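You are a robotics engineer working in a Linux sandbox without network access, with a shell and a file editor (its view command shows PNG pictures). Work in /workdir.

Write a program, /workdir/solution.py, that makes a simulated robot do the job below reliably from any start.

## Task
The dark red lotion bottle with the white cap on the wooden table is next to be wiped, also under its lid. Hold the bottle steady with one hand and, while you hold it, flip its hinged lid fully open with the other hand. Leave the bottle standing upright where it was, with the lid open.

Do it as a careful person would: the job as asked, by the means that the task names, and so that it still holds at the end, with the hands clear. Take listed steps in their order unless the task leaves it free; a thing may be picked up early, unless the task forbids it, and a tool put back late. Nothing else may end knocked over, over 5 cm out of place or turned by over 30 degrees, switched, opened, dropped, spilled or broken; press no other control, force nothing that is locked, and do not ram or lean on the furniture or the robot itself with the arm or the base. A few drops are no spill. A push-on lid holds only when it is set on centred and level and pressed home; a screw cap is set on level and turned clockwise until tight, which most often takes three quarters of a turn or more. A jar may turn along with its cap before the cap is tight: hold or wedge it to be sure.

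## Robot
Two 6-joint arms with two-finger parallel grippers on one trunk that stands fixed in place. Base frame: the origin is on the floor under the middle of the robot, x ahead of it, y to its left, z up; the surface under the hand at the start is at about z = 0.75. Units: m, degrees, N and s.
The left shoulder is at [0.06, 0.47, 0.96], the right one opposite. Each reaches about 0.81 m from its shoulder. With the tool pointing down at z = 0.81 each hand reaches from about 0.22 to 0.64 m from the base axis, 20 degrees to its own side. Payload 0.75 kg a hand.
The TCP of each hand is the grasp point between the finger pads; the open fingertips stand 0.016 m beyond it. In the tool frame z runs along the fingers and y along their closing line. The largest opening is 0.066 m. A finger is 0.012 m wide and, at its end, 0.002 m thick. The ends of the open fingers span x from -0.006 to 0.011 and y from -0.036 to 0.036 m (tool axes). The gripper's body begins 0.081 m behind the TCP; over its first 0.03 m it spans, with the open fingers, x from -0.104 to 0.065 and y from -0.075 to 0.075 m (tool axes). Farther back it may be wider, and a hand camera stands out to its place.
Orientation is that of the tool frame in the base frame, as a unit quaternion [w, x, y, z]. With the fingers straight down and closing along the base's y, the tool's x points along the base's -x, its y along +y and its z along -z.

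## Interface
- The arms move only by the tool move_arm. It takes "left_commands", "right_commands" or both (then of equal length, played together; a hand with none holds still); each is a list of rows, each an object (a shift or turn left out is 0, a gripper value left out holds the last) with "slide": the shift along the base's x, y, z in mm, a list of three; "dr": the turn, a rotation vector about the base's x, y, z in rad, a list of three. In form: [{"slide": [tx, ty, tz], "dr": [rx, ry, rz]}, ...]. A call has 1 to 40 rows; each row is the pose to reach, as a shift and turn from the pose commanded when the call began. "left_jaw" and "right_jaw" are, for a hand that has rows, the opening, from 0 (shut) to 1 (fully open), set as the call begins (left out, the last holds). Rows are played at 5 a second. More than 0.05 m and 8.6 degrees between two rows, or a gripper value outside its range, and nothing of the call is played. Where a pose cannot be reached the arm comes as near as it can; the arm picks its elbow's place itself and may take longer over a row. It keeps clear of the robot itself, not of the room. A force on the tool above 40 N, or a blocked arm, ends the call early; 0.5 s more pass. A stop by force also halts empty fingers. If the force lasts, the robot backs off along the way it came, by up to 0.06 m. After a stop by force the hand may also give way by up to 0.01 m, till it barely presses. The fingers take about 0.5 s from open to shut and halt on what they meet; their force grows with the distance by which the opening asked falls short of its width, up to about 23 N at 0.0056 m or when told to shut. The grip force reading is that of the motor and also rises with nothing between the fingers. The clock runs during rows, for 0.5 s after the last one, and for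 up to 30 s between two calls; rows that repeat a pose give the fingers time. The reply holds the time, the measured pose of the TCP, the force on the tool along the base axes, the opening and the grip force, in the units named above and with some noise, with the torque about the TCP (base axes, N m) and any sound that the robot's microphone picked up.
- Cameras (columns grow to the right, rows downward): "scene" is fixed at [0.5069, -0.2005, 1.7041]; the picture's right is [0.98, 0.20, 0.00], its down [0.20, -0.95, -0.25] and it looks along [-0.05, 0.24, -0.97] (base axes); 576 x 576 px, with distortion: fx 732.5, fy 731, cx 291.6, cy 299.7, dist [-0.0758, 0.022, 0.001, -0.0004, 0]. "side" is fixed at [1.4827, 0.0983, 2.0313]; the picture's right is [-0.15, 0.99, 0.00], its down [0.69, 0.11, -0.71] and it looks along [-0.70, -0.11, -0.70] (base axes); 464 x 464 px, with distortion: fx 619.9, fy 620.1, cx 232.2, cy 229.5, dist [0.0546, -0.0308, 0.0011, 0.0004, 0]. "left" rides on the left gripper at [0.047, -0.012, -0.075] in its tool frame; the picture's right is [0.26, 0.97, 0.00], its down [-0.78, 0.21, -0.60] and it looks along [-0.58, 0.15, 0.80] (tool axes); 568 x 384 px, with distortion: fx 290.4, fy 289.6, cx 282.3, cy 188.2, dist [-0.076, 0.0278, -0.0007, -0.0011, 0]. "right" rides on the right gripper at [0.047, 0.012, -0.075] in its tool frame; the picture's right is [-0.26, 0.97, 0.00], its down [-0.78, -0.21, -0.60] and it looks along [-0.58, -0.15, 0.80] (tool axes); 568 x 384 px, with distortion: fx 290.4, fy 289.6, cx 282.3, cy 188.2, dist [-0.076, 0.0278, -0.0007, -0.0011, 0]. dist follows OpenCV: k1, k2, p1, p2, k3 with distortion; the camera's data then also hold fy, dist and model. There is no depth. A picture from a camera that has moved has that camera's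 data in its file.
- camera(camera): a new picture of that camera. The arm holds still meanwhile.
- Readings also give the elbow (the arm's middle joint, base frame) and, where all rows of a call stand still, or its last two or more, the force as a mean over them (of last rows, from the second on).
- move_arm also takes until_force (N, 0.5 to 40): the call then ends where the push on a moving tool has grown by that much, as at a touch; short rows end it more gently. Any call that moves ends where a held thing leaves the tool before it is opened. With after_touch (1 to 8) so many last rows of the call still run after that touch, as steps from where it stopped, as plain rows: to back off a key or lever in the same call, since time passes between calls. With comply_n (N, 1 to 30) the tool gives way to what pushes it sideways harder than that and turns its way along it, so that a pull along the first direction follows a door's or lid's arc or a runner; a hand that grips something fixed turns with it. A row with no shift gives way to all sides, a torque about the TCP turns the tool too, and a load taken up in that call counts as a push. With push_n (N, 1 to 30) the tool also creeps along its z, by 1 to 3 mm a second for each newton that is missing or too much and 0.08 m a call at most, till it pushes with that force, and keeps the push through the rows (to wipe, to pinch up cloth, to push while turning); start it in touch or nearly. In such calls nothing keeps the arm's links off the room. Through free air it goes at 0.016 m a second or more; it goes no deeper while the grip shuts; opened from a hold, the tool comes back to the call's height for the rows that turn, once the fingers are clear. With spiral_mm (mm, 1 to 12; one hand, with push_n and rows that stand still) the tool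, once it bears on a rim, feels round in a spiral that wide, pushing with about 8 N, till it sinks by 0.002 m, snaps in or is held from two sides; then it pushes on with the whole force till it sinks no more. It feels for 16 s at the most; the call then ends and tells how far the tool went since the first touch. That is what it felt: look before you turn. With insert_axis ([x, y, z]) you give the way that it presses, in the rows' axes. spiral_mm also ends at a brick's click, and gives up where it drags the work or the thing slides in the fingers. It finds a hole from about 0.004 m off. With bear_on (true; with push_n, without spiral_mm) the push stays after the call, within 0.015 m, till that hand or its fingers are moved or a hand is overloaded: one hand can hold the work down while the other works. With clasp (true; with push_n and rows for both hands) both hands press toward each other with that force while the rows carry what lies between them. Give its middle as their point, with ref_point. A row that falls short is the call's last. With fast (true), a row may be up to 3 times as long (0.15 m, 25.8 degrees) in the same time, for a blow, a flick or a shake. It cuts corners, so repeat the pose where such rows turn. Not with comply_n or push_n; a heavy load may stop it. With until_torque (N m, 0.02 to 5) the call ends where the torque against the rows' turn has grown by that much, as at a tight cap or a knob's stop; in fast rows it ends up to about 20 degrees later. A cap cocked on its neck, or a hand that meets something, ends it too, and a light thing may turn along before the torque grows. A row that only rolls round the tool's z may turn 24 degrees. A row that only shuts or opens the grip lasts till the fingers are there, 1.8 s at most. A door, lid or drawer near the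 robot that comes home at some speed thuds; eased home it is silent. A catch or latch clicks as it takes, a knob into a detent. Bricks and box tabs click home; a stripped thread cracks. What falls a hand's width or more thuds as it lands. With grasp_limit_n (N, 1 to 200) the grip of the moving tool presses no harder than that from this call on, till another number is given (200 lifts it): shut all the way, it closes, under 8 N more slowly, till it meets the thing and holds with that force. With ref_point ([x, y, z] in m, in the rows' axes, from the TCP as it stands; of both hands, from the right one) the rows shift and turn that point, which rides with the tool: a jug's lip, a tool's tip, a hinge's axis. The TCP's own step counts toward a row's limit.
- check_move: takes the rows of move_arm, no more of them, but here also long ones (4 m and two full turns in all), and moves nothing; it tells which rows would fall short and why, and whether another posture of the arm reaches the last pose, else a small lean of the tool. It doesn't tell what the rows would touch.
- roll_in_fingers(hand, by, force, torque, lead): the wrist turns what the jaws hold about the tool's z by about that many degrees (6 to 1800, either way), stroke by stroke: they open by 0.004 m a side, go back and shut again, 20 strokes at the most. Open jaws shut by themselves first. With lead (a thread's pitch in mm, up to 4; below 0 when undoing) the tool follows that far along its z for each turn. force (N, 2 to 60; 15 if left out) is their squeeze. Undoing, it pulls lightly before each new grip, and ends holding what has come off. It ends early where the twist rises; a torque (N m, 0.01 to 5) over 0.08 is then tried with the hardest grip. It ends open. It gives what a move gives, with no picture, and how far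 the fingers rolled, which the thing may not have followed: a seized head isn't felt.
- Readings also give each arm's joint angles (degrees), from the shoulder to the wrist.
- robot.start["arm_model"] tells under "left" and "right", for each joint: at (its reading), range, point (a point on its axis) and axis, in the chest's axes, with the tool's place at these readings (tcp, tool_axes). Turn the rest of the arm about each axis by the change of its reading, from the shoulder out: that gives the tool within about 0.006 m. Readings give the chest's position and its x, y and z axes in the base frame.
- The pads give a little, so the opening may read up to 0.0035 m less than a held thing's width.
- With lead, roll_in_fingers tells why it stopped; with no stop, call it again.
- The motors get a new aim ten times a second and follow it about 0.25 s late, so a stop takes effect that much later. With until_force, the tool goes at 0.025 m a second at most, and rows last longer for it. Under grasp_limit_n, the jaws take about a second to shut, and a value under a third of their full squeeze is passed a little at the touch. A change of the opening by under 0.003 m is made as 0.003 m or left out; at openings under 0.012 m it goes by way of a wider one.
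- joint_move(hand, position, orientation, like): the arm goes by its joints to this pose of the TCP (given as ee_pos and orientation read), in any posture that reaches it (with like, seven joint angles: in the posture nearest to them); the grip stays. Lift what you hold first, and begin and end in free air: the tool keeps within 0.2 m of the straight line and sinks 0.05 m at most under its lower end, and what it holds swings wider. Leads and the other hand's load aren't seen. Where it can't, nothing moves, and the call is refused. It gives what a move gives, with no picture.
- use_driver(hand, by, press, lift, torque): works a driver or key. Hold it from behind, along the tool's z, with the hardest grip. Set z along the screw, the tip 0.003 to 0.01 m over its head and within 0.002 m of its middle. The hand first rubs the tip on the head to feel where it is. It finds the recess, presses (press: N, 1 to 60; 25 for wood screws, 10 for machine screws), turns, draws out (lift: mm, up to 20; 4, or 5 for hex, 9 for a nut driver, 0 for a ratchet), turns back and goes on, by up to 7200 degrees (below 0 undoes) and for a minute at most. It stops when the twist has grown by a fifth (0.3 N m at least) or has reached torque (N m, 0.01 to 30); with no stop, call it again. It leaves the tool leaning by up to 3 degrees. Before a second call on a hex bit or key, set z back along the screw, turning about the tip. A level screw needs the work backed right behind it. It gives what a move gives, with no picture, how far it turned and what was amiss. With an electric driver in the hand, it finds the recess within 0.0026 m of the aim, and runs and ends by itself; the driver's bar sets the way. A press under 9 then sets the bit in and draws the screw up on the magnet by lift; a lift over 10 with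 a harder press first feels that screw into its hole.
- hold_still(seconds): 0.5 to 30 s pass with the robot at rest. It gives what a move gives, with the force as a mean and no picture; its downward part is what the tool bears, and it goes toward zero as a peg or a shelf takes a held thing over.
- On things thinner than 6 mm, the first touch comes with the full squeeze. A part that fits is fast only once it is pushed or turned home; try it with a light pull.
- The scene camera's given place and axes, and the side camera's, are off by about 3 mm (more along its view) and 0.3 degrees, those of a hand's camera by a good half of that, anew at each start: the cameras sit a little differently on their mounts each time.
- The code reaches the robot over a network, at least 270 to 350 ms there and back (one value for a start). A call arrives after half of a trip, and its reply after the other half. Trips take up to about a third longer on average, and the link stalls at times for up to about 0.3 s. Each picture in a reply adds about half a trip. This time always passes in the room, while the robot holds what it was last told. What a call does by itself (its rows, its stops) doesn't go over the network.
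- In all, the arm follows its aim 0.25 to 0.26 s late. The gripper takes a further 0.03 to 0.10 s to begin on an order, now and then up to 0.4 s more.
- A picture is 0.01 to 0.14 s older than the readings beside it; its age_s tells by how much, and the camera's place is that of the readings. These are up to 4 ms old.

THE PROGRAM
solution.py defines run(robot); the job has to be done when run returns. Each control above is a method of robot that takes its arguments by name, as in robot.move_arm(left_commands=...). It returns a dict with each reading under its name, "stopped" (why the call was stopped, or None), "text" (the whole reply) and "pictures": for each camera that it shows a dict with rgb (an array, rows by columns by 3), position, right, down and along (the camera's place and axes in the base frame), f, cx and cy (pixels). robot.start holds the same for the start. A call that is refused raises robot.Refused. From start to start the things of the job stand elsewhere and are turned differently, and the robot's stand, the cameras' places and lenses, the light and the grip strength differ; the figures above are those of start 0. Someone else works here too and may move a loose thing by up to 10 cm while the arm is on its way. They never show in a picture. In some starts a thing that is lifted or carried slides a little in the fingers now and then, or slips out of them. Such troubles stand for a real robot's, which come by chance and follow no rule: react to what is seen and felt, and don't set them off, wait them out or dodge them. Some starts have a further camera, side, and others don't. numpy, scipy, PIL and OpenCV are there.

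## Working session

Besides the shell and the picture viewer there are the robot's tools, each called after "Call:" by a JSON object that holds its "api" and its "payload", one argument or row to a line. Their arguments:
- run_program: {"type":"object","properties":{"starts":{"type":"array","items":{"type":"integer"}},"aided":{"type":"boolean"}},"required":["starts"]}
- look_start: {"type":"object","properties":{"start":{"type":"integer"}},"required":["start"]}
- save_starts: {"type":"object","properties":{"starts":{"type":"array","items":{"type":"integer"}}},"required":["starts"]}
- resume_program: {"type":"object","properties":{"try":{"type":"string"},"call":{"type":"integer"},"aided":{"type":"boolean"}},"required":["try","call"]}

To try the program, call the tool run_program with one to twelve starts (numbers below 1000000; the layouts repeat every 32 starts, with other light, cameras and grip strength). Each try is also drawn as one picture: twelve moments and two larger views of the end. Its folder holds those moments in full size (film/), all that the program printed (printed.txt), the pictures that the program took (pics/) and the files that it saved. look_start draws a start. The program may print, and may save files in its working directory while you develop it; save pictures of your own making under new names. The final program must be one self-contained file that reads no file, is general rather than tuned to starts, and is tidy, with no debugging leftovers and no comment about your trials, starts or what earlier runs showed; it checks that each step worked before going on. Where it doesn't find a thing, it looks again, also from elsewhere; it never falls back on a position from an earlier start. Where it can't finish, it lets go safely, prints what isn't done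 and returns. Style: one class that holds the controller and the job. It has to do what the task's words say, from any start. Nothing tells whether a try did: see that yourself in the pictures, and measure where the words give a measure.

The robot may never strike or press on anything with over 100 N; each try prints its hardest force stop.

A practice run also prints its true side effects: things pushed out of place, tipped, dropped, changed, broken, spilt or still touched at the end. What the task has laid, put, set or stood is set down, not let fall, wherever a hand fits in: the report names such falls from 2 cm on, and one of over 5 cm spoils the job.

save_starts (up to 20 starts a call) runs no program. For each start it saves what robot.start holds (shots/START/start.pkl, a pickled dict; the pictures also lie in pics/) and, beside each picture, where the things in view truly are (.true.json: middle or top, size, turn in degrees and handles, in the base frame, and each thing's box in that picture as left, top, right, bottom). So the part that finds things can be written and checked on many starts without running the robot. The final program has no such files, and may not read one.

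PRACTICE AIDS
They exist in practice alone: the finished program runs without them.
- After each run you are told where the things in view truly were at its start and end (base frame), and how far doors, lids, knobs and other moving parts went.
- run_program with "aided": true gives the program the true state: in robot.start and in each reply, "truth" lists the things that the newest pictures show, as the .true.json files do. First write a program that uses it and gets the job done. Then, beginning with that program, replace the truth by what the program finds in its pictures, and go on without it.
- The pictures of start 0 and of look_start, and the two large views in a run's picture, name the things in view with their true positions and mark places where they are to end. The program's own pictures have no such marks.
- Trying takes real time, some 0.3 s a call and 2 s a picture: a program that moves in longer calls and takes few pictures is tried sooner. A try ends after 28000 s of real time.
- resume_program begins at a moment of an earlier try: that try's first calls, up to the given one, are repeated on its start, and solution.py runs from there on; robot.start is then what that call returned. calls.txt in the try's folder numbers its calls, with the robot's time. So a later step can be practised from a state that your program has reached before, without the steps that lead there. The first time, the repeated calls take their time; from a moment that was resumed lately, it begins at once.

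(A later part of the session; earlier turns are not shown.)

```bash
cd /workdir && ls && ls runs dev src && wc -l src/* dev/devkit.py dev/x1.py && cat src/p1_geometry.py
```

```text
dev
pics
runs
shots
solution.py
src
start0
v
dev:
base.py
ctl.py
devkit.py
e1.py
e2.py
e3.py
f1.py
f2.py
f3.py
fit0.py
j1.py
m1.py
m2.py
m3.py
m4.py
m5.py
mk.sh
montage.py
s1.pkl
s1.py
s2.py
s3.pkl
s3.py
s4.py
shape.pkl
t1.py
x1.py

runs:
003_start13
004_start5
005_start13
005_start22
006_start13

src:
p1_geometry.py
p2_vision.py
p3_control.py
  171 src/p1_geometry.py
  252 src/p2_vision.py
  162 src/p3_control.py
   34 dev/devkit.py
   41 dev/x1.py
  660 total
"""Hold the dark red bottle with one hand and flip its hinged lid fully open with the other."""
from types import SimpleNamespace

import cv2
import numpy as np
from scipy.spatial.transform import Rotation

MM = 0.001
UP = np.array([0.0, 0.0, 1.0])
HANDS = ("left", "right")
TABLE_Z = 0.75

# The bottle's frame lies in the middle of the seam between collar and lid: x points to the
# lid's thumb tab, y along its hinge, z up. Its outline is a stack of ovals, given in mm as
# height, half depth (x) and half width (y).
SEAM_HEIGHT = 157 * MM
BODY_RINGS = np.array([
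    [-157, 17.5, 27.8], [-156, 18.5, 28.6], [-154, 19.2, 29.3], [-148, 19.5, 29.8],
    [-90, 19.5, 29.9], [-70, 19.5, 29.5], [-58, 18.8, 28.2], [-46, 17.4, 26.2],
    [-36, 15.2, 22.7], [-26, 13.2, 19.8], [-17.5, 12.1, 18.0], [-17.4, 12.0, 17.6],
    [0, 12.0, 17.6]])
LID_RINGS = np.array([
    [0, 12.0, 17.6], [2.6, 12.0, 17.6], [4.4, 11.9, 17.5], [6.1, 11.65, 17.2],
    [7.5, 11.25, 16.8], [8.7, 10.7, 16.3], [9.4, 10.1, 15.7], [9.6, 9.4, 15.0],
    [9.61, 8.9, 14.5]])
OVAL_POWER = 2.42
SEAMS = (0.0, -17.4 * MM)
HINGE = np.array([-12.0, 0.0, 0.0]) * MM
LID_TOP = 9.6 * MM
LID_OPEN = 150.0

# A fingertip in the tool frame, in mm: the corners of its end and how its faces widen behind it.
TIP_Z = 16.3
TIP_X = (-1.7, 7.8)
TIP_X_SLOPE = (-0.36, 0.205)
TIP_Y = (0.0, 3.0)
TIP_Y_SLOPE = (0.099, 0.42)
FULL_OPENING = 0.066

# Joints, shoulder to wrist: friction dead band (deg) and sag (deg per N m of the arm's weight).
JOINTS = [0, 1, 3, 4, 5, 6]
FRICTION = np.array([0.15, 1.2, 0.45, 0.2, 0.25, 0.2])
SAG = np.array([0.0, 0.19, 0.10, 0.7, 0.3, 0.0])


# ---------------------------------------------------------------- geometry

def unit(v):
    v = np.asarray(v, float)
    return v / np.linalg.norm(v, axis=-1, keepdims=True)


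def rot(vector):
    return cv2.Rodrigues(np.asarray(vector, float))[0]


def rotvec(matrix):
    return Rotation.from_matrix(matrix).as_rotvec()


def yawed(degrees):
    return rot(UP * np.radians(degrees))


def heading(v):
    return float(np.degrees(np.arctan2(v[1], v[0])))


def wrap(degrees):
    return (degrees + 180) % 360 - 180


def tool_axes(azimuth, pitch):
    """Fingers pointing along `azimuth`, `pitch` degrees below level, closing horizontally."""
    return yawed(azimuth) @ rot([0, np.radians(90 + pitch), 0])


def compose(frame, pose):
    return frame[0] + frame[1] @ pose[0], frame[1] @ pose[1]


def invert(pose):
    return -pose[1].T @ pose[0], pose[1].T


def backed(pose, back=0.0, up=0.0):
    return pose[0] - pose[1][:, 2] * back + UP * up, pose[1]


def between(start, end, step, turn=5.0):
    """Poses along the straight way from `start` to `end`, without `start`."""
    spin = rotvec(end[1] @ start[1].T)
    count = max(1, int(np.ceil(np.linalg.norm(end[0] - start[0]) / step)),
                int(np.ceil(np.degrees(np.linalg.norm(spin)) / turn)))
    return [(start[0] + (end[0] - start[0]) * k / count, rot(spin * k / count) @ start[1])
            for k in range(1, count + 1)]


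# ---------------------------------------------------------------- arm kinematics

def forward(chain, q):
    """Tool pose, and each joint's point and axis, at joint angles `q` (deg)."""
    turn, shift, points, axes = np.eye(3), np.zeros(3), [], []
    for point, axis, angle in zip(chain.points, chain.axes, np.radians(q)):
        points.append(turn @ point + shift)
        axes.append(turn @ axis)
        step = rot(axis * angle)
        shift = turn @ (point - step @ point) + shift
        turn = turn @ step
    return (turn @ chain.tool[0] + shift, turn @ chain.tool[1]), np.array(points), np.array(axes)


def arm_chain(start, hand):
    """The arm's geometry with all joints at zero, in the base frame."""
    model = start["arm_model"][hand]
    chest = np.array(start["chest position"]), np.array(start["chest axes"]).T
    tool = np.array(model["tcp"]), Rotation.from_matrix(np.array(model["tool_axes"]).T).as_matrix()
    chain = SimpleNamespace(points=np.array(model["point"])[JOINTS] @ chest[1].T + chest[0],
                            axes=unit(np.array(model["axis"])[JOINTS] @ chest[1].T),
                            tool=compose(chest, tool), limits=np.array(model["range"])[JOINTS])
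    chain.tool, chain.points, chain.axes = forward(chain, -np.array(model["at"])[JOINTS])
    chain.shoulder, elbow, wrist = chain.points[[1, 2, 4]]
    chain.links = np.array([elbow - chain.shoulder, wrist - elbow])
    chain.wrist = chain.tool[1].T @ (wrist - chain.tool[0])
    return chain


def stretch(chain, pose):
    return np.linalg.norm(pose[0] + pose[1] @ chain.wrist - chain.shoulder)


def inverse(chain, pose):
    """Both elbow-up joint solutions for a tool pose (limits unchecked); none if out of reach."""
    w = pose[0] + pose[1] @ chain.wrist - chain.shoulder
    d = np.linalg.norm(w)
    upper, fore = np.linalg.norm(chain.links, axis=1)
    if d >= upper + fore:
        return []
    ahead = np.cross(chain.axes[1], UP)
    rest = np.arctan2(chain.links[:, 2], chain.links @ ahead)
    rise = np.arcsin(w[2] / d)
    waist = np.radians(heading(w) - heading(ahead)) * chain.axes[0][2]
    shoulder = rest[0] - rise - np.arccos((upper ** 2 + d * d - fore ** 2) / (2 * upper * d))
    forearm = rest[1] - rise + np.arccos((fore ** 2 + d * d - upper ** 2) / (2 * fore * d))
    carried = rot(chain.axes[0] * waist) @ rot(chain.axes[1] * forearm)
    basis = np.column_stack([chain.axes[3], chain.axes[4], np.cross(chain.axes[3], chain.axes[4])])
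    m = basis.T @ carried.T @ pose[1] @ chain.tool[1].T @ basis
    roll, bend = np.arctan2(m[1, 0], -m[2, 0]), np.arctan2(np.hypot(m[1, 0], m[2, 0]), m[0, 0])
    twist = np.arctan2(m[0, 1], m[0, 2]) * np.sign(chain.axes[5] @ chain.axes[3])
    arm = [waist, shoulder, forearm - shoulder]
    return [wrap(np.degrees(arm + hand)) for hand in
            ([roll, bend, twist], [roll + np.pi, -bend, twist + np.pi])]


def nearest(chain, pose, like):
    return min(inverse(chain, pose), key=lambda q: np.abs(q - like).sum(), default=None)


def sag(chain, q):
    """How far the arm's own weight pulls each joint past its command, in degrees."""
    pose, points, axes = forward(chain, q)
    masses = ((0.75, points[4] + 0.08 * pose[1][:, 2], 4),
              (0.85, 0.45 * points[2] + 0.55 * points[4], 2),
              (0.80, 0.30 * points[1] + 0.70 * points[2], 1))
    torque = np.zeros(6)
    for mass, centre, last in masses:
        moments = np.cross(centre - points[:last + 1], -9.81 * mass * UP)
        torque[:last + 1] += (moments * axes[:last + 1]).sum(1)
    return SAG * torque
```

```bash
cd /workdir && cat src/p2_vision.py
```

```text
# ---------------------------------------------------------------- pictures

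def make_view(picture):
    axes = np.column_stack([picture["right"], picture["down"], picture["along"]])
    rgb = np.asarray(picture["rgb"])
    return SimpleNamespace(
        pose=(np.array(picture["position"], float), Rotation.from_matrix(axes).as_matrix()),
        lens=np.array([[picture["f"], 0, picture["cx"]],
                       [0, picture.get("fy", picture["f"]), picture["cy"]], [0, 0, 1.0]]),
        dist=np.array(picture.get("dist", np.zeros(5)), float), rgb=rgb,
        log=np.log(cv2.GaussianBlur(rgb.astype(np.float32), (0, 0), 0.8) + 12),
        free=np.ones(rgb.shape[:2], np.uint8))


def project(view, points):
    local = (np.asarray(points, float) - view.pose[0]) @ view.pose[1]
    depth = np.maximum(local[..., 2], 0.005)
    x, y = np.clip(local[..., 0] / depth, -2.5, 2.5), np.clip(local[..., 1] / depth, -2.5, 2.5)
    r = x * x + y * y
    k1, k2, p1, p2, k3 = view.dist
    gain = 1 + r * (k1 + r * (k2 + r * k3))
    bent = np.stack([x * gain + 2 * p1 * x * y + p2 * (r + 2 * x * x),
                     y * gain + p1 * (r + 2 * y * y) + 2 * p2 * x * y], -1)
    return bent * np.diag(view.lens)[:2] + view.lens[:2, 2]


def rays(view, pixels):
    pixels = np.asarray(pixels, float).reshape(-1, 1, 2)
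    flat = cv2.undistortPoints(pixels, view.lens, view.dist).reshape(-1, 2)
    return unit(np.column_stack([flat, np.ones(len(flat))]) @ view.pose[1].T)


def sample(image, pixels):
    pixels = pixels.astype(np.float32)
    return cv2.remap(image, pixels[..., 0], pixels[..., 1], cv2.INTER_CUBIC,
                     borderMode=cv2.BORDER_REPLICATE)


def in_sight(view, pixels):
    column, row = np.round(pixels).astype(int).T
    height, width = view.free.shape
    seen = (column > 2) & (column < width - 3) & (row > 2) & (row < height - 3)
    seen[seen] = view.free[row[seen], column[seen]] > 0
    return seen


def match_edges(view, pixels, normals, is_seam, reach):
    """Offset (px) of the best colour edge, or dark line for a seam, along each normal; and trust."""
    steps = np.arange(-reach - 2, reach + 2.01, 0.5)
    along = pixels[:, None] + normals[:, None] * steps[None, :, None]
    tangents = (normals[:, ::-1] * [1, -1])[:, None]
    profile = sum(sample(view.log, along + k * tangents) for k in (-1, 0, 1)) / 3
    colour, grey = np.exp(profile), profile.mean(2)
    level = (colour[:, 8:] + colour[:, :-8]).mean(2) / 2
    edge = np.linalg.norm(colour[:, 6:-2] - colour[:, 2:-6], axis=2) / level
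    ridge = (2 * np.minimum(grey[:, 8:], grey[:, :-8]) + grey[:, 8:] + grey[:, :-8]
             - 4 * grey[:, 4:-4])
    response, steps = np.where(is_seam[:, None], ridge, edge), steps[4:-4]
    inner = response[:, 1:-1]
    peaks = (inner >= response[:, 2:]) & (inner > response[:, :-2]) & (inner > 0)
    merit = peaks * inner / (np.abs(inner) + 0.12) * np.exp(-(steps[1:-1] / reach) ** 2)
    best, rows = merit.argmax(1) + 1, np.arange(len(pixels))
    before, top, after = (response[rows, best + k] for k in (-1, 0, 1))
    nudge = np.clip(0.5 * (before - after) / np.minimum(before - 2 * top + after, -1e-9), -1, 1)
    return steps[best] + 0.5 * nudge, peaks.any(1) * np.clip((top - 0.03) / 0.12, 0, 1)


def pixel_jacobian(view, points, normals):
    """How far each point's picture moves along its normal per metre of x, y and z."""
    pixels = project(view, points)
    return np.stack([((project(view, points + e * 1e-5) - pixels) * normals).sum(1) / 1e-5
                     for e in np.eye(3)], 1)


def robust_step(jacobian, offsets, trust, reach, prior_info, prior_offset):
    """Least squares step that discounts stray edges; also its information and the fit (0..1)."""
    step = np.zeros(jacobian.shape[1])
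    for _ in range(4):
        misfit = offsets - jacobian @ step
        weights = trust / (1 + (misfit / (0.25 * reach)) ** 2) / (0.5 * reach) ** 2
        info = jacobian.T @ (jacobian * weights[:, None]) + prior_info
        step = np.linalg.solve(info, jacobian.T @ (weights * offsets) + prior_info @ prior_offset)
    return step, info, float(np.mean(trust * np.exp(-0.5 * (misfit / 0.8) ** 2)))


# ---------------------------------------------------------------- the fingers in a hand camera

def finger_point(side, width, x_end, y_end, behind):
    """Point on one of a finger's four long edges, `behind` mm from its tip, in the tool frame."""
    x = TIP_X[x_end] + TIP_X_SLOPE[x_end] * behind
    y = TIP_Y[y_end] + TIP_Y_SLOPE[y_end] * behind
    return np.array([x * MM, side * (width / 2 + y * MM), (TIP_Z - behind) * MM])


def finger_shift(view, width):
    """How far the fingers appear shifted in a view whose pose is given in the tool frame."""
    points, directions, cores = [], [], []
    for side in (-1, 1):
        for a, b in (((0, 0, 0), (1, 0, 0)), ((0, 0, 0), (0, 0, 30)), ((1, 1, 0), (1, 1, 26))):
            a, b = finger_point(side, width, *a), finger_point(side, width, *b)
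            points += [a + (b - a) * t for t in np.linspace(0.12, 0.88, 13)]
            directions += [b - a] * 13
            cores += [[3 * MM, side * (width / 2 + 3 * MM), 0]] * 13
    points = np.array(points)
    pixels = project(view, points)
    normals = unit(project(view, points + 0.01 * np.array(directions)) - pixels)[:, ::-1] * [1, -1]
    normals *= np.sign(((pixels - project(view, cores)) * normals).sum(1))[:, None]
    steps = np.arange(-50, 50.1, 0.5)
    grey = sample(view.log, pixels[:, None] + normals[:, None] * steps[None, :, None]).mean(2)
    brighter_outside = np.pad(np.tanh((grey[:, 6:] - grey[:, :-6]) / 0.5), ((0, 0), (3, 3)))
    grid = np.mgrid[-6:6.1:0.5, -5:5.1:0.5, -7:7.1:0.5].reshape(3, -1).T * MM
    moved = grid @ pixel_jacobian(view, points, normals).T
    index = np.clip(np.round(2 * moved).astype(int) + 100, 0, len(steps) - 1)
    shift = grid[brighter_outside[np.arange(len(points)), index].mean(1).argmax()]
    for reach in (4, 3, 2, 2):
        offsets, trust = match_edges(view, project(view, points + shift), normals,
                                     np.zeros(len(points), bool), reach)
        step, _, fit = robust_step(pixel_jacobian(view, points + shift, normals), offsets, trust,
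                                   reach, np.eye(3) / (2 * MM) ** 2, -shift)
        shift = shift + step
    return shift, fit


def mask_fingers(view, tool, width):
    for side in (-1, 1):
        corners = np.array([finger_point(side, width, x, y, behind) for x in (0, 1)
                            for y in (0, 1) for behind in (0, 20, 40, 60)])
        pixels = project(view, corners @ tool[1].T + tool[0])
        cv2.fillConvexPoly(view.free, cv2.convexHull(pixels.astype(np.int32)), 0)
    view.free = cv2.erode(view.free, np.ones((7, 7), np.uint8))


# ---------------------------------------------------------------- the bottle in a picture

def surface(rings):
    """Points and outward normals of a stack of ovals, as [ring, angle, xyz] arrays."""
    angles = np.linspace(0, 2 * np.pi, 72, endpoint=False)
    c, s = np.cos(angles), np.sin(angles)
    radius = (np.abs(c) ** OVAL_POWER + np.abs(s) ** OVAL_POWER) ** (-1 / OVAL_POWER)
    points = np.array([np.column_stack([depth * radius * c, width * radius * s, 0 * c + z])
                       for z, depth, width in rings]) * MM
    around = np.roll(points, -1, 1) - np.roll(points, 1, 1)
    return points, unit(np.cross(around, np.gradient(points, axis=0)))


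def bottle_surface(with_lid):
    heights = np.r_[-157, -156, -154, np.arange(-150, -70, 4), np.linspace(-70, -18, 27),
                    np.linspace(-16.5, -1, 16)]
    rings = np.column_stack([heights] + [np.interp(heights, BODY_RINGS[:, 0], BODY_RINGS[:, k])
                                         for k in (1, 2)])
    return surface(np.vstack([rings, LID_RINGS]) if with_lid else rings)


def silhouette(shape, eye):
    """Surface points whose normals are square to the line of sight, and those normals."""
    points, normals = shape
    facing = ((points - eye) * normals).sum(2)
    found = []
    for axis in (1, 0):
        following = np.roll(facing, -1, axis)
        crossing = facing * following < 0
        if axis == 0:
            crossing[-1] = False
            crossing &= np.abs(np.roll(normals, -1, 0)[..., 2] - normals[..., 2]) > 0.05
        t = (facing[crossing] / (facing - following)[crossing])[:, None]
        found.append([a[crossing] * (1 - t) + np.roll(a, -1, axis)[crossing] * t for a in shape])
    return [np.concatenate(parts) for parts in zip(*found)]


def outline(view, shape, pose, seams=SEAMS):
    """The visible silhouette and seam lines: points, pixels, picture normals, which are seams."""
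    eye = pose[1].T @ (view.pose[0] - pose[0])
    points, normals = silhouette(shape, eye)
    count = len(points)
    ring, outward = (part[0] for part in CAP_WALL)
    for z in seams:
        sight = unit(eye - ring - UP * z)
        front = (sight * outward).sum(1) > 0.3
        points = np.vstack([points, (ring + UP * z)[front]])
        normals = np.vstack([normals, unit(np.cross(np.cross(UP, outward), sight)[front])])
    points, normals = points @ pose[1].T + pose[0], normals @ pose[1].T
    pixels = project(view, points)
    seen = in_sight(view, pixels)
    flat = project(view, points[seen] + normals[seen] * 1e-4) - pixels[seen]
    return points[seen], pixels[seen], unit(flat), (np.arange(len(points)) >= count)[seen]


def edge_maps(view):
    """Edge strength and dark-line strength of a picture for twelve directions each."""
    gx, gy = (cv2.Sobel(view.log, cv2.CV_32F, *order) / 4 for order in ((1, 0), (0, 1)))
    total, grey = (gx ** 2 + gy ** 2).sum(2) + 1e-6, view.log.mean(2)
    edges, lines = [], []
    for angle in np.arange(12) * np.pi / 12:
        c, s = float(np.cos(angle)), float(np.sin(angle))
        power = ((gx * c + gy * s) ** 2).sum(2)
        edges.append((power / total) ** 4 * np.sqrt(power) / (np.sqrt(power) + 0.08))
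        sides = [cv2.warpAffine(grey, np.float32([[1, 0, k * c], [0, 1, k * s]]), grey.shape[::-1],
                                borderMode=cv2.BORDER_REPLICATE) for k in (-2, 2)]
        dark = np.maximum(np.minimum(*sides) - grey, 0)
        lines.append(dark / (dark + 0.04))
    cross = cv2.getStructuringElement(cv2.MORPH_CROSS, (3, 3))
    return [np.where(view.free > 0, cv2.GaussianBlur(cv2.dilate(m, cross), (0, 0), 1.2),
                     np.float32(0.2)) for m in edges + lines]


def search_outline(view, shape, pose, reach):
    """Poses near `pose` whose outlines, slid by up to `reach` px, lie best on edges."""
    maps = [np.pad(m, reach, constant_values=0.15) for m in edge_maps(view)]
    eye, size, found = view.pose[0], 2 * reach + 1, []
    for scale in (0.86, 0.93, 1.0, 1.07, 1.15):
        for roll in np.radians([-4, 0, 4]):
            sight = (pose[0] - eye) * scale
            trial = eye + sight, rot(unit(sight) * roll) @ pose[1]
            _, pixels, normals, is_seam = outline(view, shape, trial)
            if len(pixels) < 30:
                continue
            kinds = np.round(np.arctan2(normals[:, 1], normals[:, 0]) * 12 / np.pi).astype(int) % 12
            votes = np.zeros((size, size), np.float32)
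            for (u, v), kind in zip(np.round(pixels).astype(int), kinds + 12 * is_seam):
                votes += maps[kind][v:v + size, u:u + size]
            down, right = np.unravel_index(votes.argmax(), votes.shape)
            centre = project(view, trial[0])
            swing = np.cross(*rays(view, [centre, centre + [right - reach, down - reach]]))
            found.append((votes.max() / len(pixels),
                          (eye + rot(swing) @ sight, rot(swing / 2) @ trial[1])))
    return [pose for _, pose in sorted(found, key=lambda item: -item[0])[:4]]


def fit_outline(view, shape, pose, prior, prior_cov, seams=SEAMS):
    """Refine a bottle pose on the picture's edges: fit (0..1), pose and its covariance."""
    prior_info = np.linalg.inv(prior_cov)
    for reach in (6, 5, 4, 3, 3, 2, 2, 2):
        points, pixels, normals, is_seam = outline(view, shape, pose, seams)
        if len(points) < 30:
            return 0.0, prior, prior_cov
        offsets, trust = match_edges(view, pixels, normals, is_seam, reach)
        slide = pixel_jacobian(view, points, normals)
        step, info, fit = robust_step(np.hstack([slide, np.cross(points - pose[0], slide)]),
                                      offsets, trust, reach, prior_info, pose_gap(pose, prior))
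        pose = pose[0] + step[:3], rot(step[3:]) @ pose[1]
    return fit, pose, np.linalg.inv(info)


def pose_gap(start, end):
    return np.r_[end[0] - start[0], rotvec(end[1] @ start[1].T)]


CAP_WALL = surface(LID_RINGS[:2])
SHUT_BOTTLE = bottle_surface(True)
BARE_BOTTLE = bottle_surface(False)
```

```bash
cd /workdir && cat src/p3_control.py; cat dev/devkit.py dev/x1.py dev/mk.sh dev/m3.py dev/montage.py
```

```text
# ---------------------------------------------------------------- the controller and the job

class LidOpener:
    """Moves the arms by their true poses, keeps track of the bottle, and does the job."""

    def __init__(self, robot):
        self.robot = robot
        self.reading = robot.start
        self.arms = {}
        for index, hand in enumerate(HANDS):
            self.arms[hand] = SimpleNamespace(
                chain=arm_chain(robot.start, hand), offsets=np.zeros(6), shift=np.zeros(3),
                mount=np.zeros(3), bias=np.zeros(6), friction=FRICTION.copy(), command=None,
                states=slice(6 + 9 * index, 15 + 9 * index))
        self.bottle = None
        arm_doubt = np.r_[np.radians([1.0, 0.8, 0.8, 3.0, 2.5, 2.5]), [10 * MM] * 3]
        self.doubt = np.diag(np.r_[np.zeros(6), arm_doubt, arm_doubt] ** 2)

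    # ------------------------------------------------------------ readings

    def call(self, control, **arguments):
        reply = getattr(self.robot, control)(**arguments)
        if "left_ee_pos" in reply:
            self.reading = reply
        return reply

    def read_pose(self, hand):
        w, x, y, z = self.reading[hand + "_orientation"]
        return np.array(self.reading[hand + "_ee_pos"]), Rotation.from_quat([x, y, z, w]).as_matrix()

    def joints(self, hand):
        """The joint readings, made finer by the read tool pose."""
        q = np.array(self.reading[hand + "_joint angles"])[JOINTS]
        fine = nearest(self.arms[hand].chain, self.read_pose(hand), q)
        return fine if fine is not None and np.abs(fine - q).max() < 1.0 else q

    def true_pose(self, hand):
        arm = self.arms[hand]
        position, axes = forward(arm.chain, self.joints(hand) + arm.offsets)[0]
        return position + arm.shift, axes

    def joints_for(self, hand, pose, like):
        """The joint readings at which the tool truly has this pose."""
        arm = self.arms[hand]
        q = nearest(arm.chain, (pose[0] - arm.shift, pose[1]), like + arm.offsets)
        if q is None:
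            raise RuntimeError(f"the {hand} arm cannot reach far enough")
        return q - arm.offsets

    # ------------------------------------------------------------ motion

    def command_for(self, hand, q, direction):
        """The pose to command so that joints moving in `direction` get to `q`."""
        arm = self.arms[hand]
        aim = q - sag(arm.chain, q) - arm.bias + arm.friction * direction
        return forward(arm.chain, aim)[0]

    def play(self, hand, commands, jaw=None):
        arm = self.arms[hand]
        rows = [{"slide": (gap[:3] / MM).tolist(), "dr": gap[3:].tolist()}
                for gap in (pose_gap(arm.command, pose) for pose in commands)]
        arguments = {hand + "_commands": rows}
        if jaw is not None:
            arguments[hand + "_jaw"] = float(jaw)
        reply = self.call("move_arm", **arguments)
        arm.command = commands[-1]
        return reply

    def swing(self, hand, pose, like):
        """Go to a true pose by the joints; this also fixes what the commanded pose is."""
        q = self.joints_for(hand, pose, like)
        position, axes = command = self.command_for(hand, q, 0)
        x, y, z, w = Rotation.from_matrix(axes).as_quat().tolist()
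        self.call("joint_move", hand=hand, position=position.tolist(), orientation=[w, x, y, z],
                  like=np.insert(q, 2, 0).tolist())
        self.arms[hand].command = command

    def follow(self, hand, poses, jaw=None, learn=True, dwell=2):
        """Lead the tool through true poses, pushing each joint across its dead band."""
        arm = self.arms[hand]
        first = q = self.joints(hand)
        direction, commands = np.zeros(6), []
        for pose in poses:
            goal = self.joints_for(hand, pose, q)
            pace = np.clip((goal - q) / (0.1 * FRICTION), -1, 1)
            direction = np.clip(direction * (np.abs(pace) < 1) + pace, -1, 1)
            q = goal
            commands.append(self.command_for(hand, q, direction))
        commands += commands[-1:] * dwell + [self.command_for(hand, q, 0.3 * direction)]
        reply = self.play(hand, commands, jaw)
        if learn:
            error = self.joints(hand) - q
            slid = (np.abs(direction) > 0.99) & (np.abs(error) < 1.0)
            arm.bias += 0.35 * error * slid
            arm.friction = np.clip(arm.friction - 0.35 * error * direction * slid,
                                   0.5 * FRICTION, 2 * FRICTION)
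        return reply

    def glide(self, hand, pose, step=0.015, **options):
        return self.follow(hand, between(self.true_pose(hand), pose, step), **options)

    def miss(self, hand, pose):
        return np.linalg.norm(self.true_pose(hand)[0] - pose[0])

    def settle(self, hand, pose, tolerance=1.2 * MM, step=0.015):
        for _ in range(5):
            if self.miss(hand, pose) < tolerance:
                return True
            self.glide(hand, pose, step)
        return self.miss(hand, pose) < tolerance

    # ------------------------------------------------------------ seeing

    def picture(self, camera):
        return self.call("camera", camera=camera)["pictures"][camera]

    def calibrate_camera(self, hand, picture):
        """Find where the hand's camera sits by where it shows the open fingers."""
        view = make_view(picture)
        view.pose = compose(invert(self.read_pose(hand)), view.pose)
        shift, fit = finger_shift(view, self.reading[hand + "_width"])
        self.arms[hand].mount = view.pose[0] - shift, view.pose[1]
        return fit

    def hand_view(self, hand, picture):
        view, tool = make_view(picture), self.true_pose(hand)
        view.pose = compose(tool, self.arms[hand].mount)
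        mask_fingers(view, tool, self.reading[hand + "_width"])
        return view

    def observe(self, hand, shape=SHUT_BOTTLE, picture=None):
        """Fit the bottle in the hand's camera, and correct the arm and the bottle by it."""
        arm = self.arms[hand]
        view = self.hand_view(hand, picture or self.picture(hand))
        _, points, axes = forward(arm.chain, self.joints(hand) + arm.offsets)
        seen_by = np.zeros((6, len(self.doubt)))
        seen_by[:, :6] = np.eye(6)
        seen_by[:, arm.states] = -np.hstack([
            np.hstack([np.cross(axes, self.bottle[0] - points), axes]).T, np.eye(6)[:, :3]])
        self.doubt[arm.states, arm.states] += np.diag(np.r_[[0.001] * 6, [0.7 * MM] * 3] ** 2)
        spread = seen_by @ self.doubt @ seen_by.T + np.diag(np.r_[[0.2 * MM] * 3, [0.004] * 3] ** 2)
        distance = np.linalg.norm(self.bottle[0] - view.pose[0])
        reach = 3.5 * np.sqrt(np.linalg.eigvalsh(spread[:3, :3])[-1]) * view.lens[0, 0] / distance
        starts = [self.bottle] + search_outline(view, shape, self.bottle, int(np.clip(reach, 15, 130)))
        fit, pose, narrowed = max((fit_outline(view, shape, start, self.bottle, spread)
                                   for start in starts), key=lambda result: result[0])
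        self.seen = view, pose, fit, pose_gap(self.bottle, pose)
        if fit < 0.55:
            return False
        gain = self.doubt @ seen_by.T @ np.linalg.inv(spread)
        change = gain @ pose_gap(self.bottle, pose)
        self.doubt -= gain @ (spread - narrowed) @ gain.T
        self.bottle = self.bottle[0] + change[:3], rot(change[3:6]) @ self.bottle[1]
        for other in self.arms.values():
            other.offsets += np.degrees(change[other.states][:6])
            other.shift += change[other.states][6:]
        return True

    def unsettle_bottle(self, slide, lift, tilt, turn):
        """Allow for the bottle having moved by about so much (m, m, deg, deg)."""
        self.doubt[:6, :6] += np.diag(np.r_[slide, slide, lift, np.radians([tilt, tilt, turn])] ** 2)


import pickle
np.set_printoptions(precision=1,suppress=True,linewidth=170,floatmode='fixed',sign=' ')
def draw_fit(view,shape,pose,sc=2,r=100,flip=True):
    _,uv,n,seam=outline(view,shape,pose)
    c=project(view,pose[0]+pose[1]@[0,0,-.008]); s=-sc if flip else sc
    A=np.float32([[s,0,r*sc-c[0]*s],[0,s,r*sc-c[1]*s]])
    im=cv2.warpAffine((255*(view.rgb[:,:,::-1]/255)**.7).astype(np.uint8),A,(int(2*r*sc),)*2,flags=cv2.INTER_CUBIC)
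    for q,k in zip((uv@A[:,:2].T+A[:,2])[::2],seam[::2]): cv2.circle(im,tuple(int(round(x*4)) for x in q),3,(255,255,0) if k else (0,255,0),-1,cv2.LINE_AA,2)
    return im
class Dev(LidOpener):
    def __init__(s,robot):
        s.log=[('start',{},robot.start)]; s.out=open('out.txt','w'); s.truth={}; s.take(robot.start); super().__init__(robot)
    def take(s,r):
        for x in r.get('truth') or []: s.truth[x['name']]=x
    def p(s,*a): print(len(s.log)-1,*a,file=s.out,flush=True)
    def call(s,control,**kw):
        r=super().call(control,**kw); s.log.append((control,kw,r)); s.take(r)
        if r.get('stopped'): s.p('STOPPED',control,r['stopped'])
        return r
    def save(s): pickle.dump(s.log,open('log.pkl','wb'))
    def tb(s):
        b=s.truth['dark red bottle']; l=s.truth.get("dark red bottle's flip lid",{}); return f"truth c={b['centre']} yaw={b['yaw']} tilt={b['tilt']} lid={l.get('now')}"
    def truth_bottle(s):
        b=s.truth['dark red bottle']; return np.array([*b['centre'][:2],TABLE_Z+SEAM_HEIGHT]),yawed(b['yaw']-90)
    def rel(s,h,pt=(0,0,0)):
        P=compose(invert(s.bottle),s.true_pose(h)); return (P[0]+P[1]@np.array(pt))/MM
    def follow(s,h,poses,**kw):
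        r=super().follow(h,poses,**kw); g=pose_gap(poses[-1],s.true_pose(h))
        s.p(' move',h[0],len(poses),'t',r['t'],'err',s.bottle[1].T@g[:3]/MM if s.bottle else g[:3]/MM,'F',r[h+'_ft_force'],'w',r[h+'_width'],r[h+'_grasp_force']); return r
    def observe(s,h,shape=SHUT_BOTTLE,**kw):
        ok=super().observe(h,shape,**kw); v,pose,fit,gap=s.seen; a=s.arms[h]
        s.p('observe',h[0],ok,'%.2f'%fit,'gap',gap[:3]/MM,np.degrees(gap[3:]),'off',a.offsets,a.shift/MM,'|',s.tb() if s.truth else '')
        cv2.imwrite(f'fit_{len(s.log)-1:03d}.png',draw_fit(v,shape,pose)); return ok
def upright(pose): return pose[0],yawed(heading(pose[1][:,0]))
def branch(s,h,pose):
    return min(inverse(s.arms[h].chain,pose),key=lambda q:abs(q[3])+abs(q[5]))
def prepare(s,holder,k,opener,psi,pitch):
    st=s.robot.start
    for h in HANDS: s.p('cam fit',s.calibrate_camera(h,st['pictures'][h]),s.arms[h].mount[0]/MM)
    s.bottle=s.truth_bottle(); s.unsettle_bottle(.002,.001,.1,1)
    for h,sg in(('left',1),('right',-1)):
        pose=(np.array([.3,.3*sg,1.1]),tool_axes(-30*sg,80)); s.swing(h,pose,s.joints(h))
    grip=(np.array([0,0,-52 if k%180==0 else -68])*MM,tool_axes(k,6))
    h=holder; G=lambda back,up=0:backed(compose(upright(s.bottle),grip),back,up)
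    pre=G(.10,.10); s.swing(h,pre,branch(s,h,pre))
    s.glide(h,G(.10,.03)); s.observe(h)
    s.glide(h,G(.065,.012)); s.observe(h)
    s.settle(h,G(.045,.003)); s.observe(h)
    s.glide(h,G(0,.003),step=.008); s.settle(h,G(0))
    s.play(h,[s.arms[h].command]*8,jaw=0); s.p('grip',s.reading[h+'_width'],s.reading[h+'_grasp_force'],s.rel(h))
    s.unsettle_bottle(.002,.0005,1,3); s.observe(h)
    # press down
    q=s.joints(h); p,R=s.true_pose(h); q2=s.joints_for(h,(p-UP*.003,R),q)
    s.play(h,[s.command_for(h,q2,np.clip((q2-q)/.05,-1,1))]*3); s.p('pressed',s.rel(h),s.reading[h+'_ft_force'])
    s.unsettle_bottle(.001,.0005,1,1); s.observe(h)
    h=opener; ax=tool_axes(180+psi,pitch)
    O=lambda tip:compose(upright(s.bottle),(np.array(tip)*MM-ax@finger_point(1,0,0,0,0),ax))
    pre=backed(O([12,0,-4]),.08,.06); s.swing(h,pre,branch(s,h,pre))
    s.glide(h,backed(O([12,0,-4]),.07,-.0)); s.observe(h)
    s.glide(h,backed(O([12,0,-4]),.03,-.01)); s.observe(h)
    return O
def run(robot):
    s=Dev(robot)
    try:
        O=prepare(s,'left',90,'right',0,10); h='right'; tip=finger_point(1,0,0,0,0)
        s.settle(h,O([20,0,-5])); s.observe(h); s.picture('side')
        s.play(h,[s.arms[h].command]*4,jaw=0.0)
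        s.settle(h,O([16,0,-5])); s.p('tip',s.rel(h,tip)); s.picture('left'); s.picture(h)
        s.glide(h,O([11,0,-5]),learn=False); s.p('tip',s.rel(h,tip)); s.picture('left')
        for z in (-3,0,3,6,9,12,15,18,22):
            s.glide(h,O([11,0,z]),learn=False); s.picture('left'); s.p('z',z,'tip',s.rel(h,tip),'holder',s.rel('left'),s.reading['left_ft_force'],s.tb(),s.reading['text'].split('\n')[-1][:60])
            if s.truth["dark red bottle's flip lid"]['now']>20: break
        s.picture('side')
    finally: s.save()
#!/bin/sh
cd /workdir; cat src/p1_geometry.py src/p2_vision.py src/p3_control.py dev/devkit.py "$@" > solution.py; python3 -c "import solution"
import sys; sys.path.insert(0,'dev')
from montage import *
import pickle
run=sys.argv[1]; cols=int(sys.argv[2]); sc=float(sys.argv[3]); idx=[int(a) for a in sys.argv[4:]]
log=pickle.load(open(run+'/log.pkl','rb'))
ims=[]
for i in idx:
    for c,p in log[i][2]['pictures'].items():
        im=p['rgb'][:,:,::-1]
        if c in('left','right'): im=im[::-1,::-1]
        ims.append(label(cv2.resize(im,None,fx=sc,fy=sc,interpolation=cv2.INTER_CUBIC if sc>1 else cv2.INTER_AREA),f'{i} {c}'))
cv2.imwrite('v/a.png',grid(ims,cols))
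import numpy as np, cv2, json, sys
def grid(ims, cols):
    h=max(i.shape[0] for i in ims); w=max(i.shape[1] for i in ims)
    rows=(len(ims)+cols-1)//cols
    out=np.zeros((rows*h,cols*w,3),np.uint8)
    for k,i in enumerate(ims):
        r,c=divmod(k,cols); out[r*h:r*h+i.shape[0],c*w:c*w+i.shape[1]]=i
    return out
def label(im,t):
    im=im.copy(); cv2.putText(im,str(t),(3,14),cv2.FONT_HERSHEY_SIMPLEX,0.5,(0,0,0),3); cv2.putText(im,str(t),(3,14),cv2.FONT_HERSHEY_SIMPLEX,0.5,(255,255,255),1); return im
```

```bash
cd /workdir && cat runs/006_start13/out.txt | cut -c1-230; python3 dev/m3.py runs/006_start13 3 1 26 27 30 31 33 35 37 39 41
```

```text
0 cam fit 0.9923831134261505 [ 48.4 -11.5 -78.2]
0 cam fit 0.9638313505538492 [ 47.8  12.3 -76.4]
4  move l 6 t 9.5 err [-0.4  0.5  0.8] F [0.4, 1.7, 2.7] w 0.0659 0.1
5 observe l True 0.84 gap [20.0 19.3 -1.2] [-4.2 -0.7  4.2] off [ 0.6 -0.3  0.2 -2.9  3.7 -1.5] [-3.8 -0.7 15.4] | truth c=[0.515, -0.031, 0.83] yaw=-38.0 tilt=0 lid=-0.0
6  move l 4 t 12.6 err [-0.1 -0.9  1.1] F [-6.6, 7.1, 4.8] w 0.0659 0.1
7 observe l True 0.68 gap [ 1.4  0.2  2.6] [ 0.6  1.9  0.9] off [ 0.8  0.2  0.2 -3.5  1.5 -1.7] [-1.0  0.0  8.8] | truth c=[0.515, -0.031, 0.83] yaw=-38.0 tilt=0 lid=-0.0
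8  move l 2 t 15.1 err [ 0.6 -0.3  0.4] F [-2.0, 1.6, 1.4] w 0.0659 0.2
9 observe l True 0.63 gap [-0.7  0.6  0.1] [ 0.3  0.6  0.1] off [ 0.8  0.1  0.3 -3.7  1.0 -1.7] [ 0.3 -0.9  6.3] | truth c=[0.515, -0.031, 0.83] yaw=-38.0 tilt=0 lid=-0.0
10  move l 6 t 18.5 err [-0.4  0.0 -0.5] F [-0.6, 0.7, -1.7] w 0.0659 0.1
11  move l 1 t 20.1 err [ 0.5  1.1  0.5] F [3.6, -5.3, -0.2] w 0.0659 0.0
12  move l 1 t 21.7 err [-1.0 -0.9 -1.4] F [4.9, -3.9, -4.9] w 0.0659 0.1
13  move l 1 t 23.5 err [-1.6 -0.0 -0.3] F [-3.0, 3.8, -2.3] w 0.0659 0.1
14  move l 1 t 25.1 err [-0.5  0.4  0.8] F [-5.9, 7.5, 1.4] w 0.0659 0.0
15 grip 0.0382 31.1 [ -0.4   0.7 -66.7]
16 observe l True 0.56 gap [-0.0  1.4 -0.7] [ 0.3  0.8 -0.8] off [ 0.9 -0.0  0.3 -3.6  1.1 -1.8] [ 0.3 -0.8  5.6] | truth c=[0.515, -0.031, 0.83] yaw=-38.0 tilt=0 lid=-0.0
17 pressed [  0.7   3.1 -66.4] [-7.4, 8.7, 7.9]
18 observe l True 0.57 gap [ 0.3 -0.6 -0.4] [ 0.0  0.0  0.1] off [ 0.9 -0.0  0.3 -3.6  1.1 -1.8] [ 0.1 -0.6  5.7] | truth c=[0.516, -0.031, 0.83] yaw=-38.0 tilt=0 lid=-0.0
20  move r 5 t 36.6 err [ 0.9 -0.1 -2.6] F [-2.6, -2.5, -2.8] w 0.0659 0.0
21 observe r True 0.79 gap [  4.6 -10.8   4.3] [ 0.4  0.3 -0.8] off [ 0.4  0.1 -0.0 -0.7 -0.0 -0.2] [ 0.1  5.9 -2.9] | truth c=[0.516, -0.032, 0.83] yaw=-38.0 tilt=0 lid=-0.0
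22  move r 3 t 39.4 err [ 0.0  0.6  1.1] F [-2.3, -2.7, 1.0] w 0.0659 0.1
23 observe r True 0.74 gap [-0.0  0.4 -0.4] [ 0.2 -0.2  1.1] off [ 0.2  0.0 -0.1 -0.5  0.4 -0.1] [-2.1  7.5 -2.2] | truth c=[0.516, -0.032, 0.83] yaw=-38.0 tilt=0 lid=-0.0
24  move r 2 t 42.0 err [ 0.2 -0.4  0.5] F [-1.7, -3.9, 0.6] w 0.0659 0.0
25 observe r True 0.71 gap [ 0.1  0.4 -0.0] [ 0.1 -0.1  0.9] off [-0.0 -0.0 -0.2 -0.4  0.6 -0.1] [-4.1  8.7 -2.0] | truth c=[0.516, -0.032, 0.83] yaw=-38.0 tilt=0 lid=-0.0
28  move r 1 t 46.8 err [-0.2 -2.0 -0.1] F [-7.4, -5.6, 1.6] w 0.0 23.9
29  move r 1 t 48.4 err [-0.3 -0.3  0.9] F [0.2, 1.3, 1.8] w 0.0 24.7
29 tip [15.7 -0.3 -4.1]
32  move r 1 t 50.9 err [-0.4  0.9 -0.0] F [-2.5, -4.5, 1.8] w 0.0 24.1
32 tip [10.6  1.1 -5.1]
34  move r 1 t 53.0 err [ 0.1 -0.5 -1.2] F [8.4, 5.8, -8.0] w 0.0 24.3
35 z -3 tip [11.1 -0.5 -4.2] holder [  1.0   3.1 -66.2] [-2.2, 1.6, 5.1] truth c=[0.516, -0.032, 0.83] yaw=-38.0 tilt=0 lid=-0.0 chest axes: [[1.0, 0.0, 0.0001], [0.0, 1.0, 0.0], [-0.0001, 
36  move r 1 t 55.2 err [ 0.3  0.1  0.4] F [4.8, 3.7, -4.2] w 0.0 24.9
37 z 0 tip [ 11.3   0.1   0.3] holder [  0.9   3.2 -66.2] [-1.5, 1.4, 5.4] truth c=[0.516, -0.032, 0.83] yaw=-38.0 tilt=0 lid=0.0 chest axes: [[1.0, 0.0, 0.0], [0.0, 1.0, 0.0], [0.0, 0.0, 1.
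38  move r 1 t 57.2 err [ 0.4  2.5 -1.4] F [3.9, 0.0, -3.9] w 0.0 23.9
39 z 3 tip [ 11.4   2.5   1.5] holder [  0.4   3.6 -65.8] [-0.6, 1.6, 4.5] truth c=[0.517, -0.032, 0.83] yaw=-38.0 tilt=0 lid=-0.0 chest axes: [[1.0, 0.0, 0.0], [0.0, 1.0, 0.0], [0.0, 0.0, 1.
40  move r 1 t 59.4 err [ 0.6  1.4 -1.2] F [7.8, 5.0, -3.8] w 0.0 24.2
41 z 6 tip [ 11.7   1.3   4.7] holder [  0.5   3.6 -65.8] [0.0, 1.6, 4.8] truth c=[0.516, -0.032, 0.83] yaw=-38.0 tilt=0 lid=-0.0 chest axes: [[1.0, 0.0, 0.0], [0.0, 1.0, 0.0], [0.0, 0.0, 1.
42  move r 1 t 61.4 err [-0.0  1.0 -1.9] F [2.0, 0.4, -4.2] w 0.0 24.4
43 z 9 tip [ 11.0   0.9   7.1] holder [  0.6   3.6 -65.9] [-0.6, 0.6, 4.5] truth c=[0.516, -0.032, 0.83] yaw=-38.0 tilt=0 lid=-0.0 chest axes: [[1.0, 0.0, 0.0001], [0.0, 1.0, 0.0], [-0.0001, 
44  move r 1 t 63.5 err [-0.3  0.1 -2.7] F [3.6, 3.1, -7.2] w 0.0 24.3
45 z 12 tip [10.8 -0.0  9.2] holder [  0.7   3.7 -65.9] [-1.0, 0.3, 3.7] truth c=[0.516, -0.032, 0.83] yaw=-38.0 tilt=0 lid=-0.0 chest axes: [[1.0, 0.0, 0.0], [0.0, 1.0, 0.0], [0.0, 0.0, 1.
46  move r 1 t 65.6 err [ 0.0  0.2 -0.8] F [5.6, 5.8, -2.5] w 0.0 24.1
47 z 15 tip [11.1 -0.0 14.1] holder [  0.9   3.6 -65.9] [0.0, 1.6, 3.7] truth c=[0.516, -0.032, 0.83] yaw=-38.0 tilt=0 lid=-0.0 chest axes: [[1.0, 0.0, 0.0001], [0.0, 1.0, 0.0], [-0.0001, 
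48  move r 1 t 67.7 err [ 0.2 -0.3  0.8] F [4.5, 4.7, -3.4] w 0.0 24.1
49 z 18 tip [11.2 -0.6 18.8] holder [  0.9   3.6 -65.9] [-0.6, 1.0, 4.1] truth c=[0.516, -0.032, 0.83] yaw=-38.0 tilt=0 lid=-0.0 chest axes: [[1.0, 0.0, 0.0001], [0.0, 1.0, 0.0], [-0.0001, 
50  move r 1 t 69.8 err [-0.1  1.1  0.6] F [4.4, 3.2, -3.6] w 0.0 23.7
51 z 22 tip [ 11.0   0.8  22.6] holder [  0.9   3.6 -65.9] [-0.1, 1.0, 3.2] truth c=[0.516, -0.032, 0.83] yaw=-38.0 tilt=0 lid=-0.0 chest axes: [[1.0, 0.0, 0.0001], [0.0, 1.0, 0.0], [-0.0001, 
```

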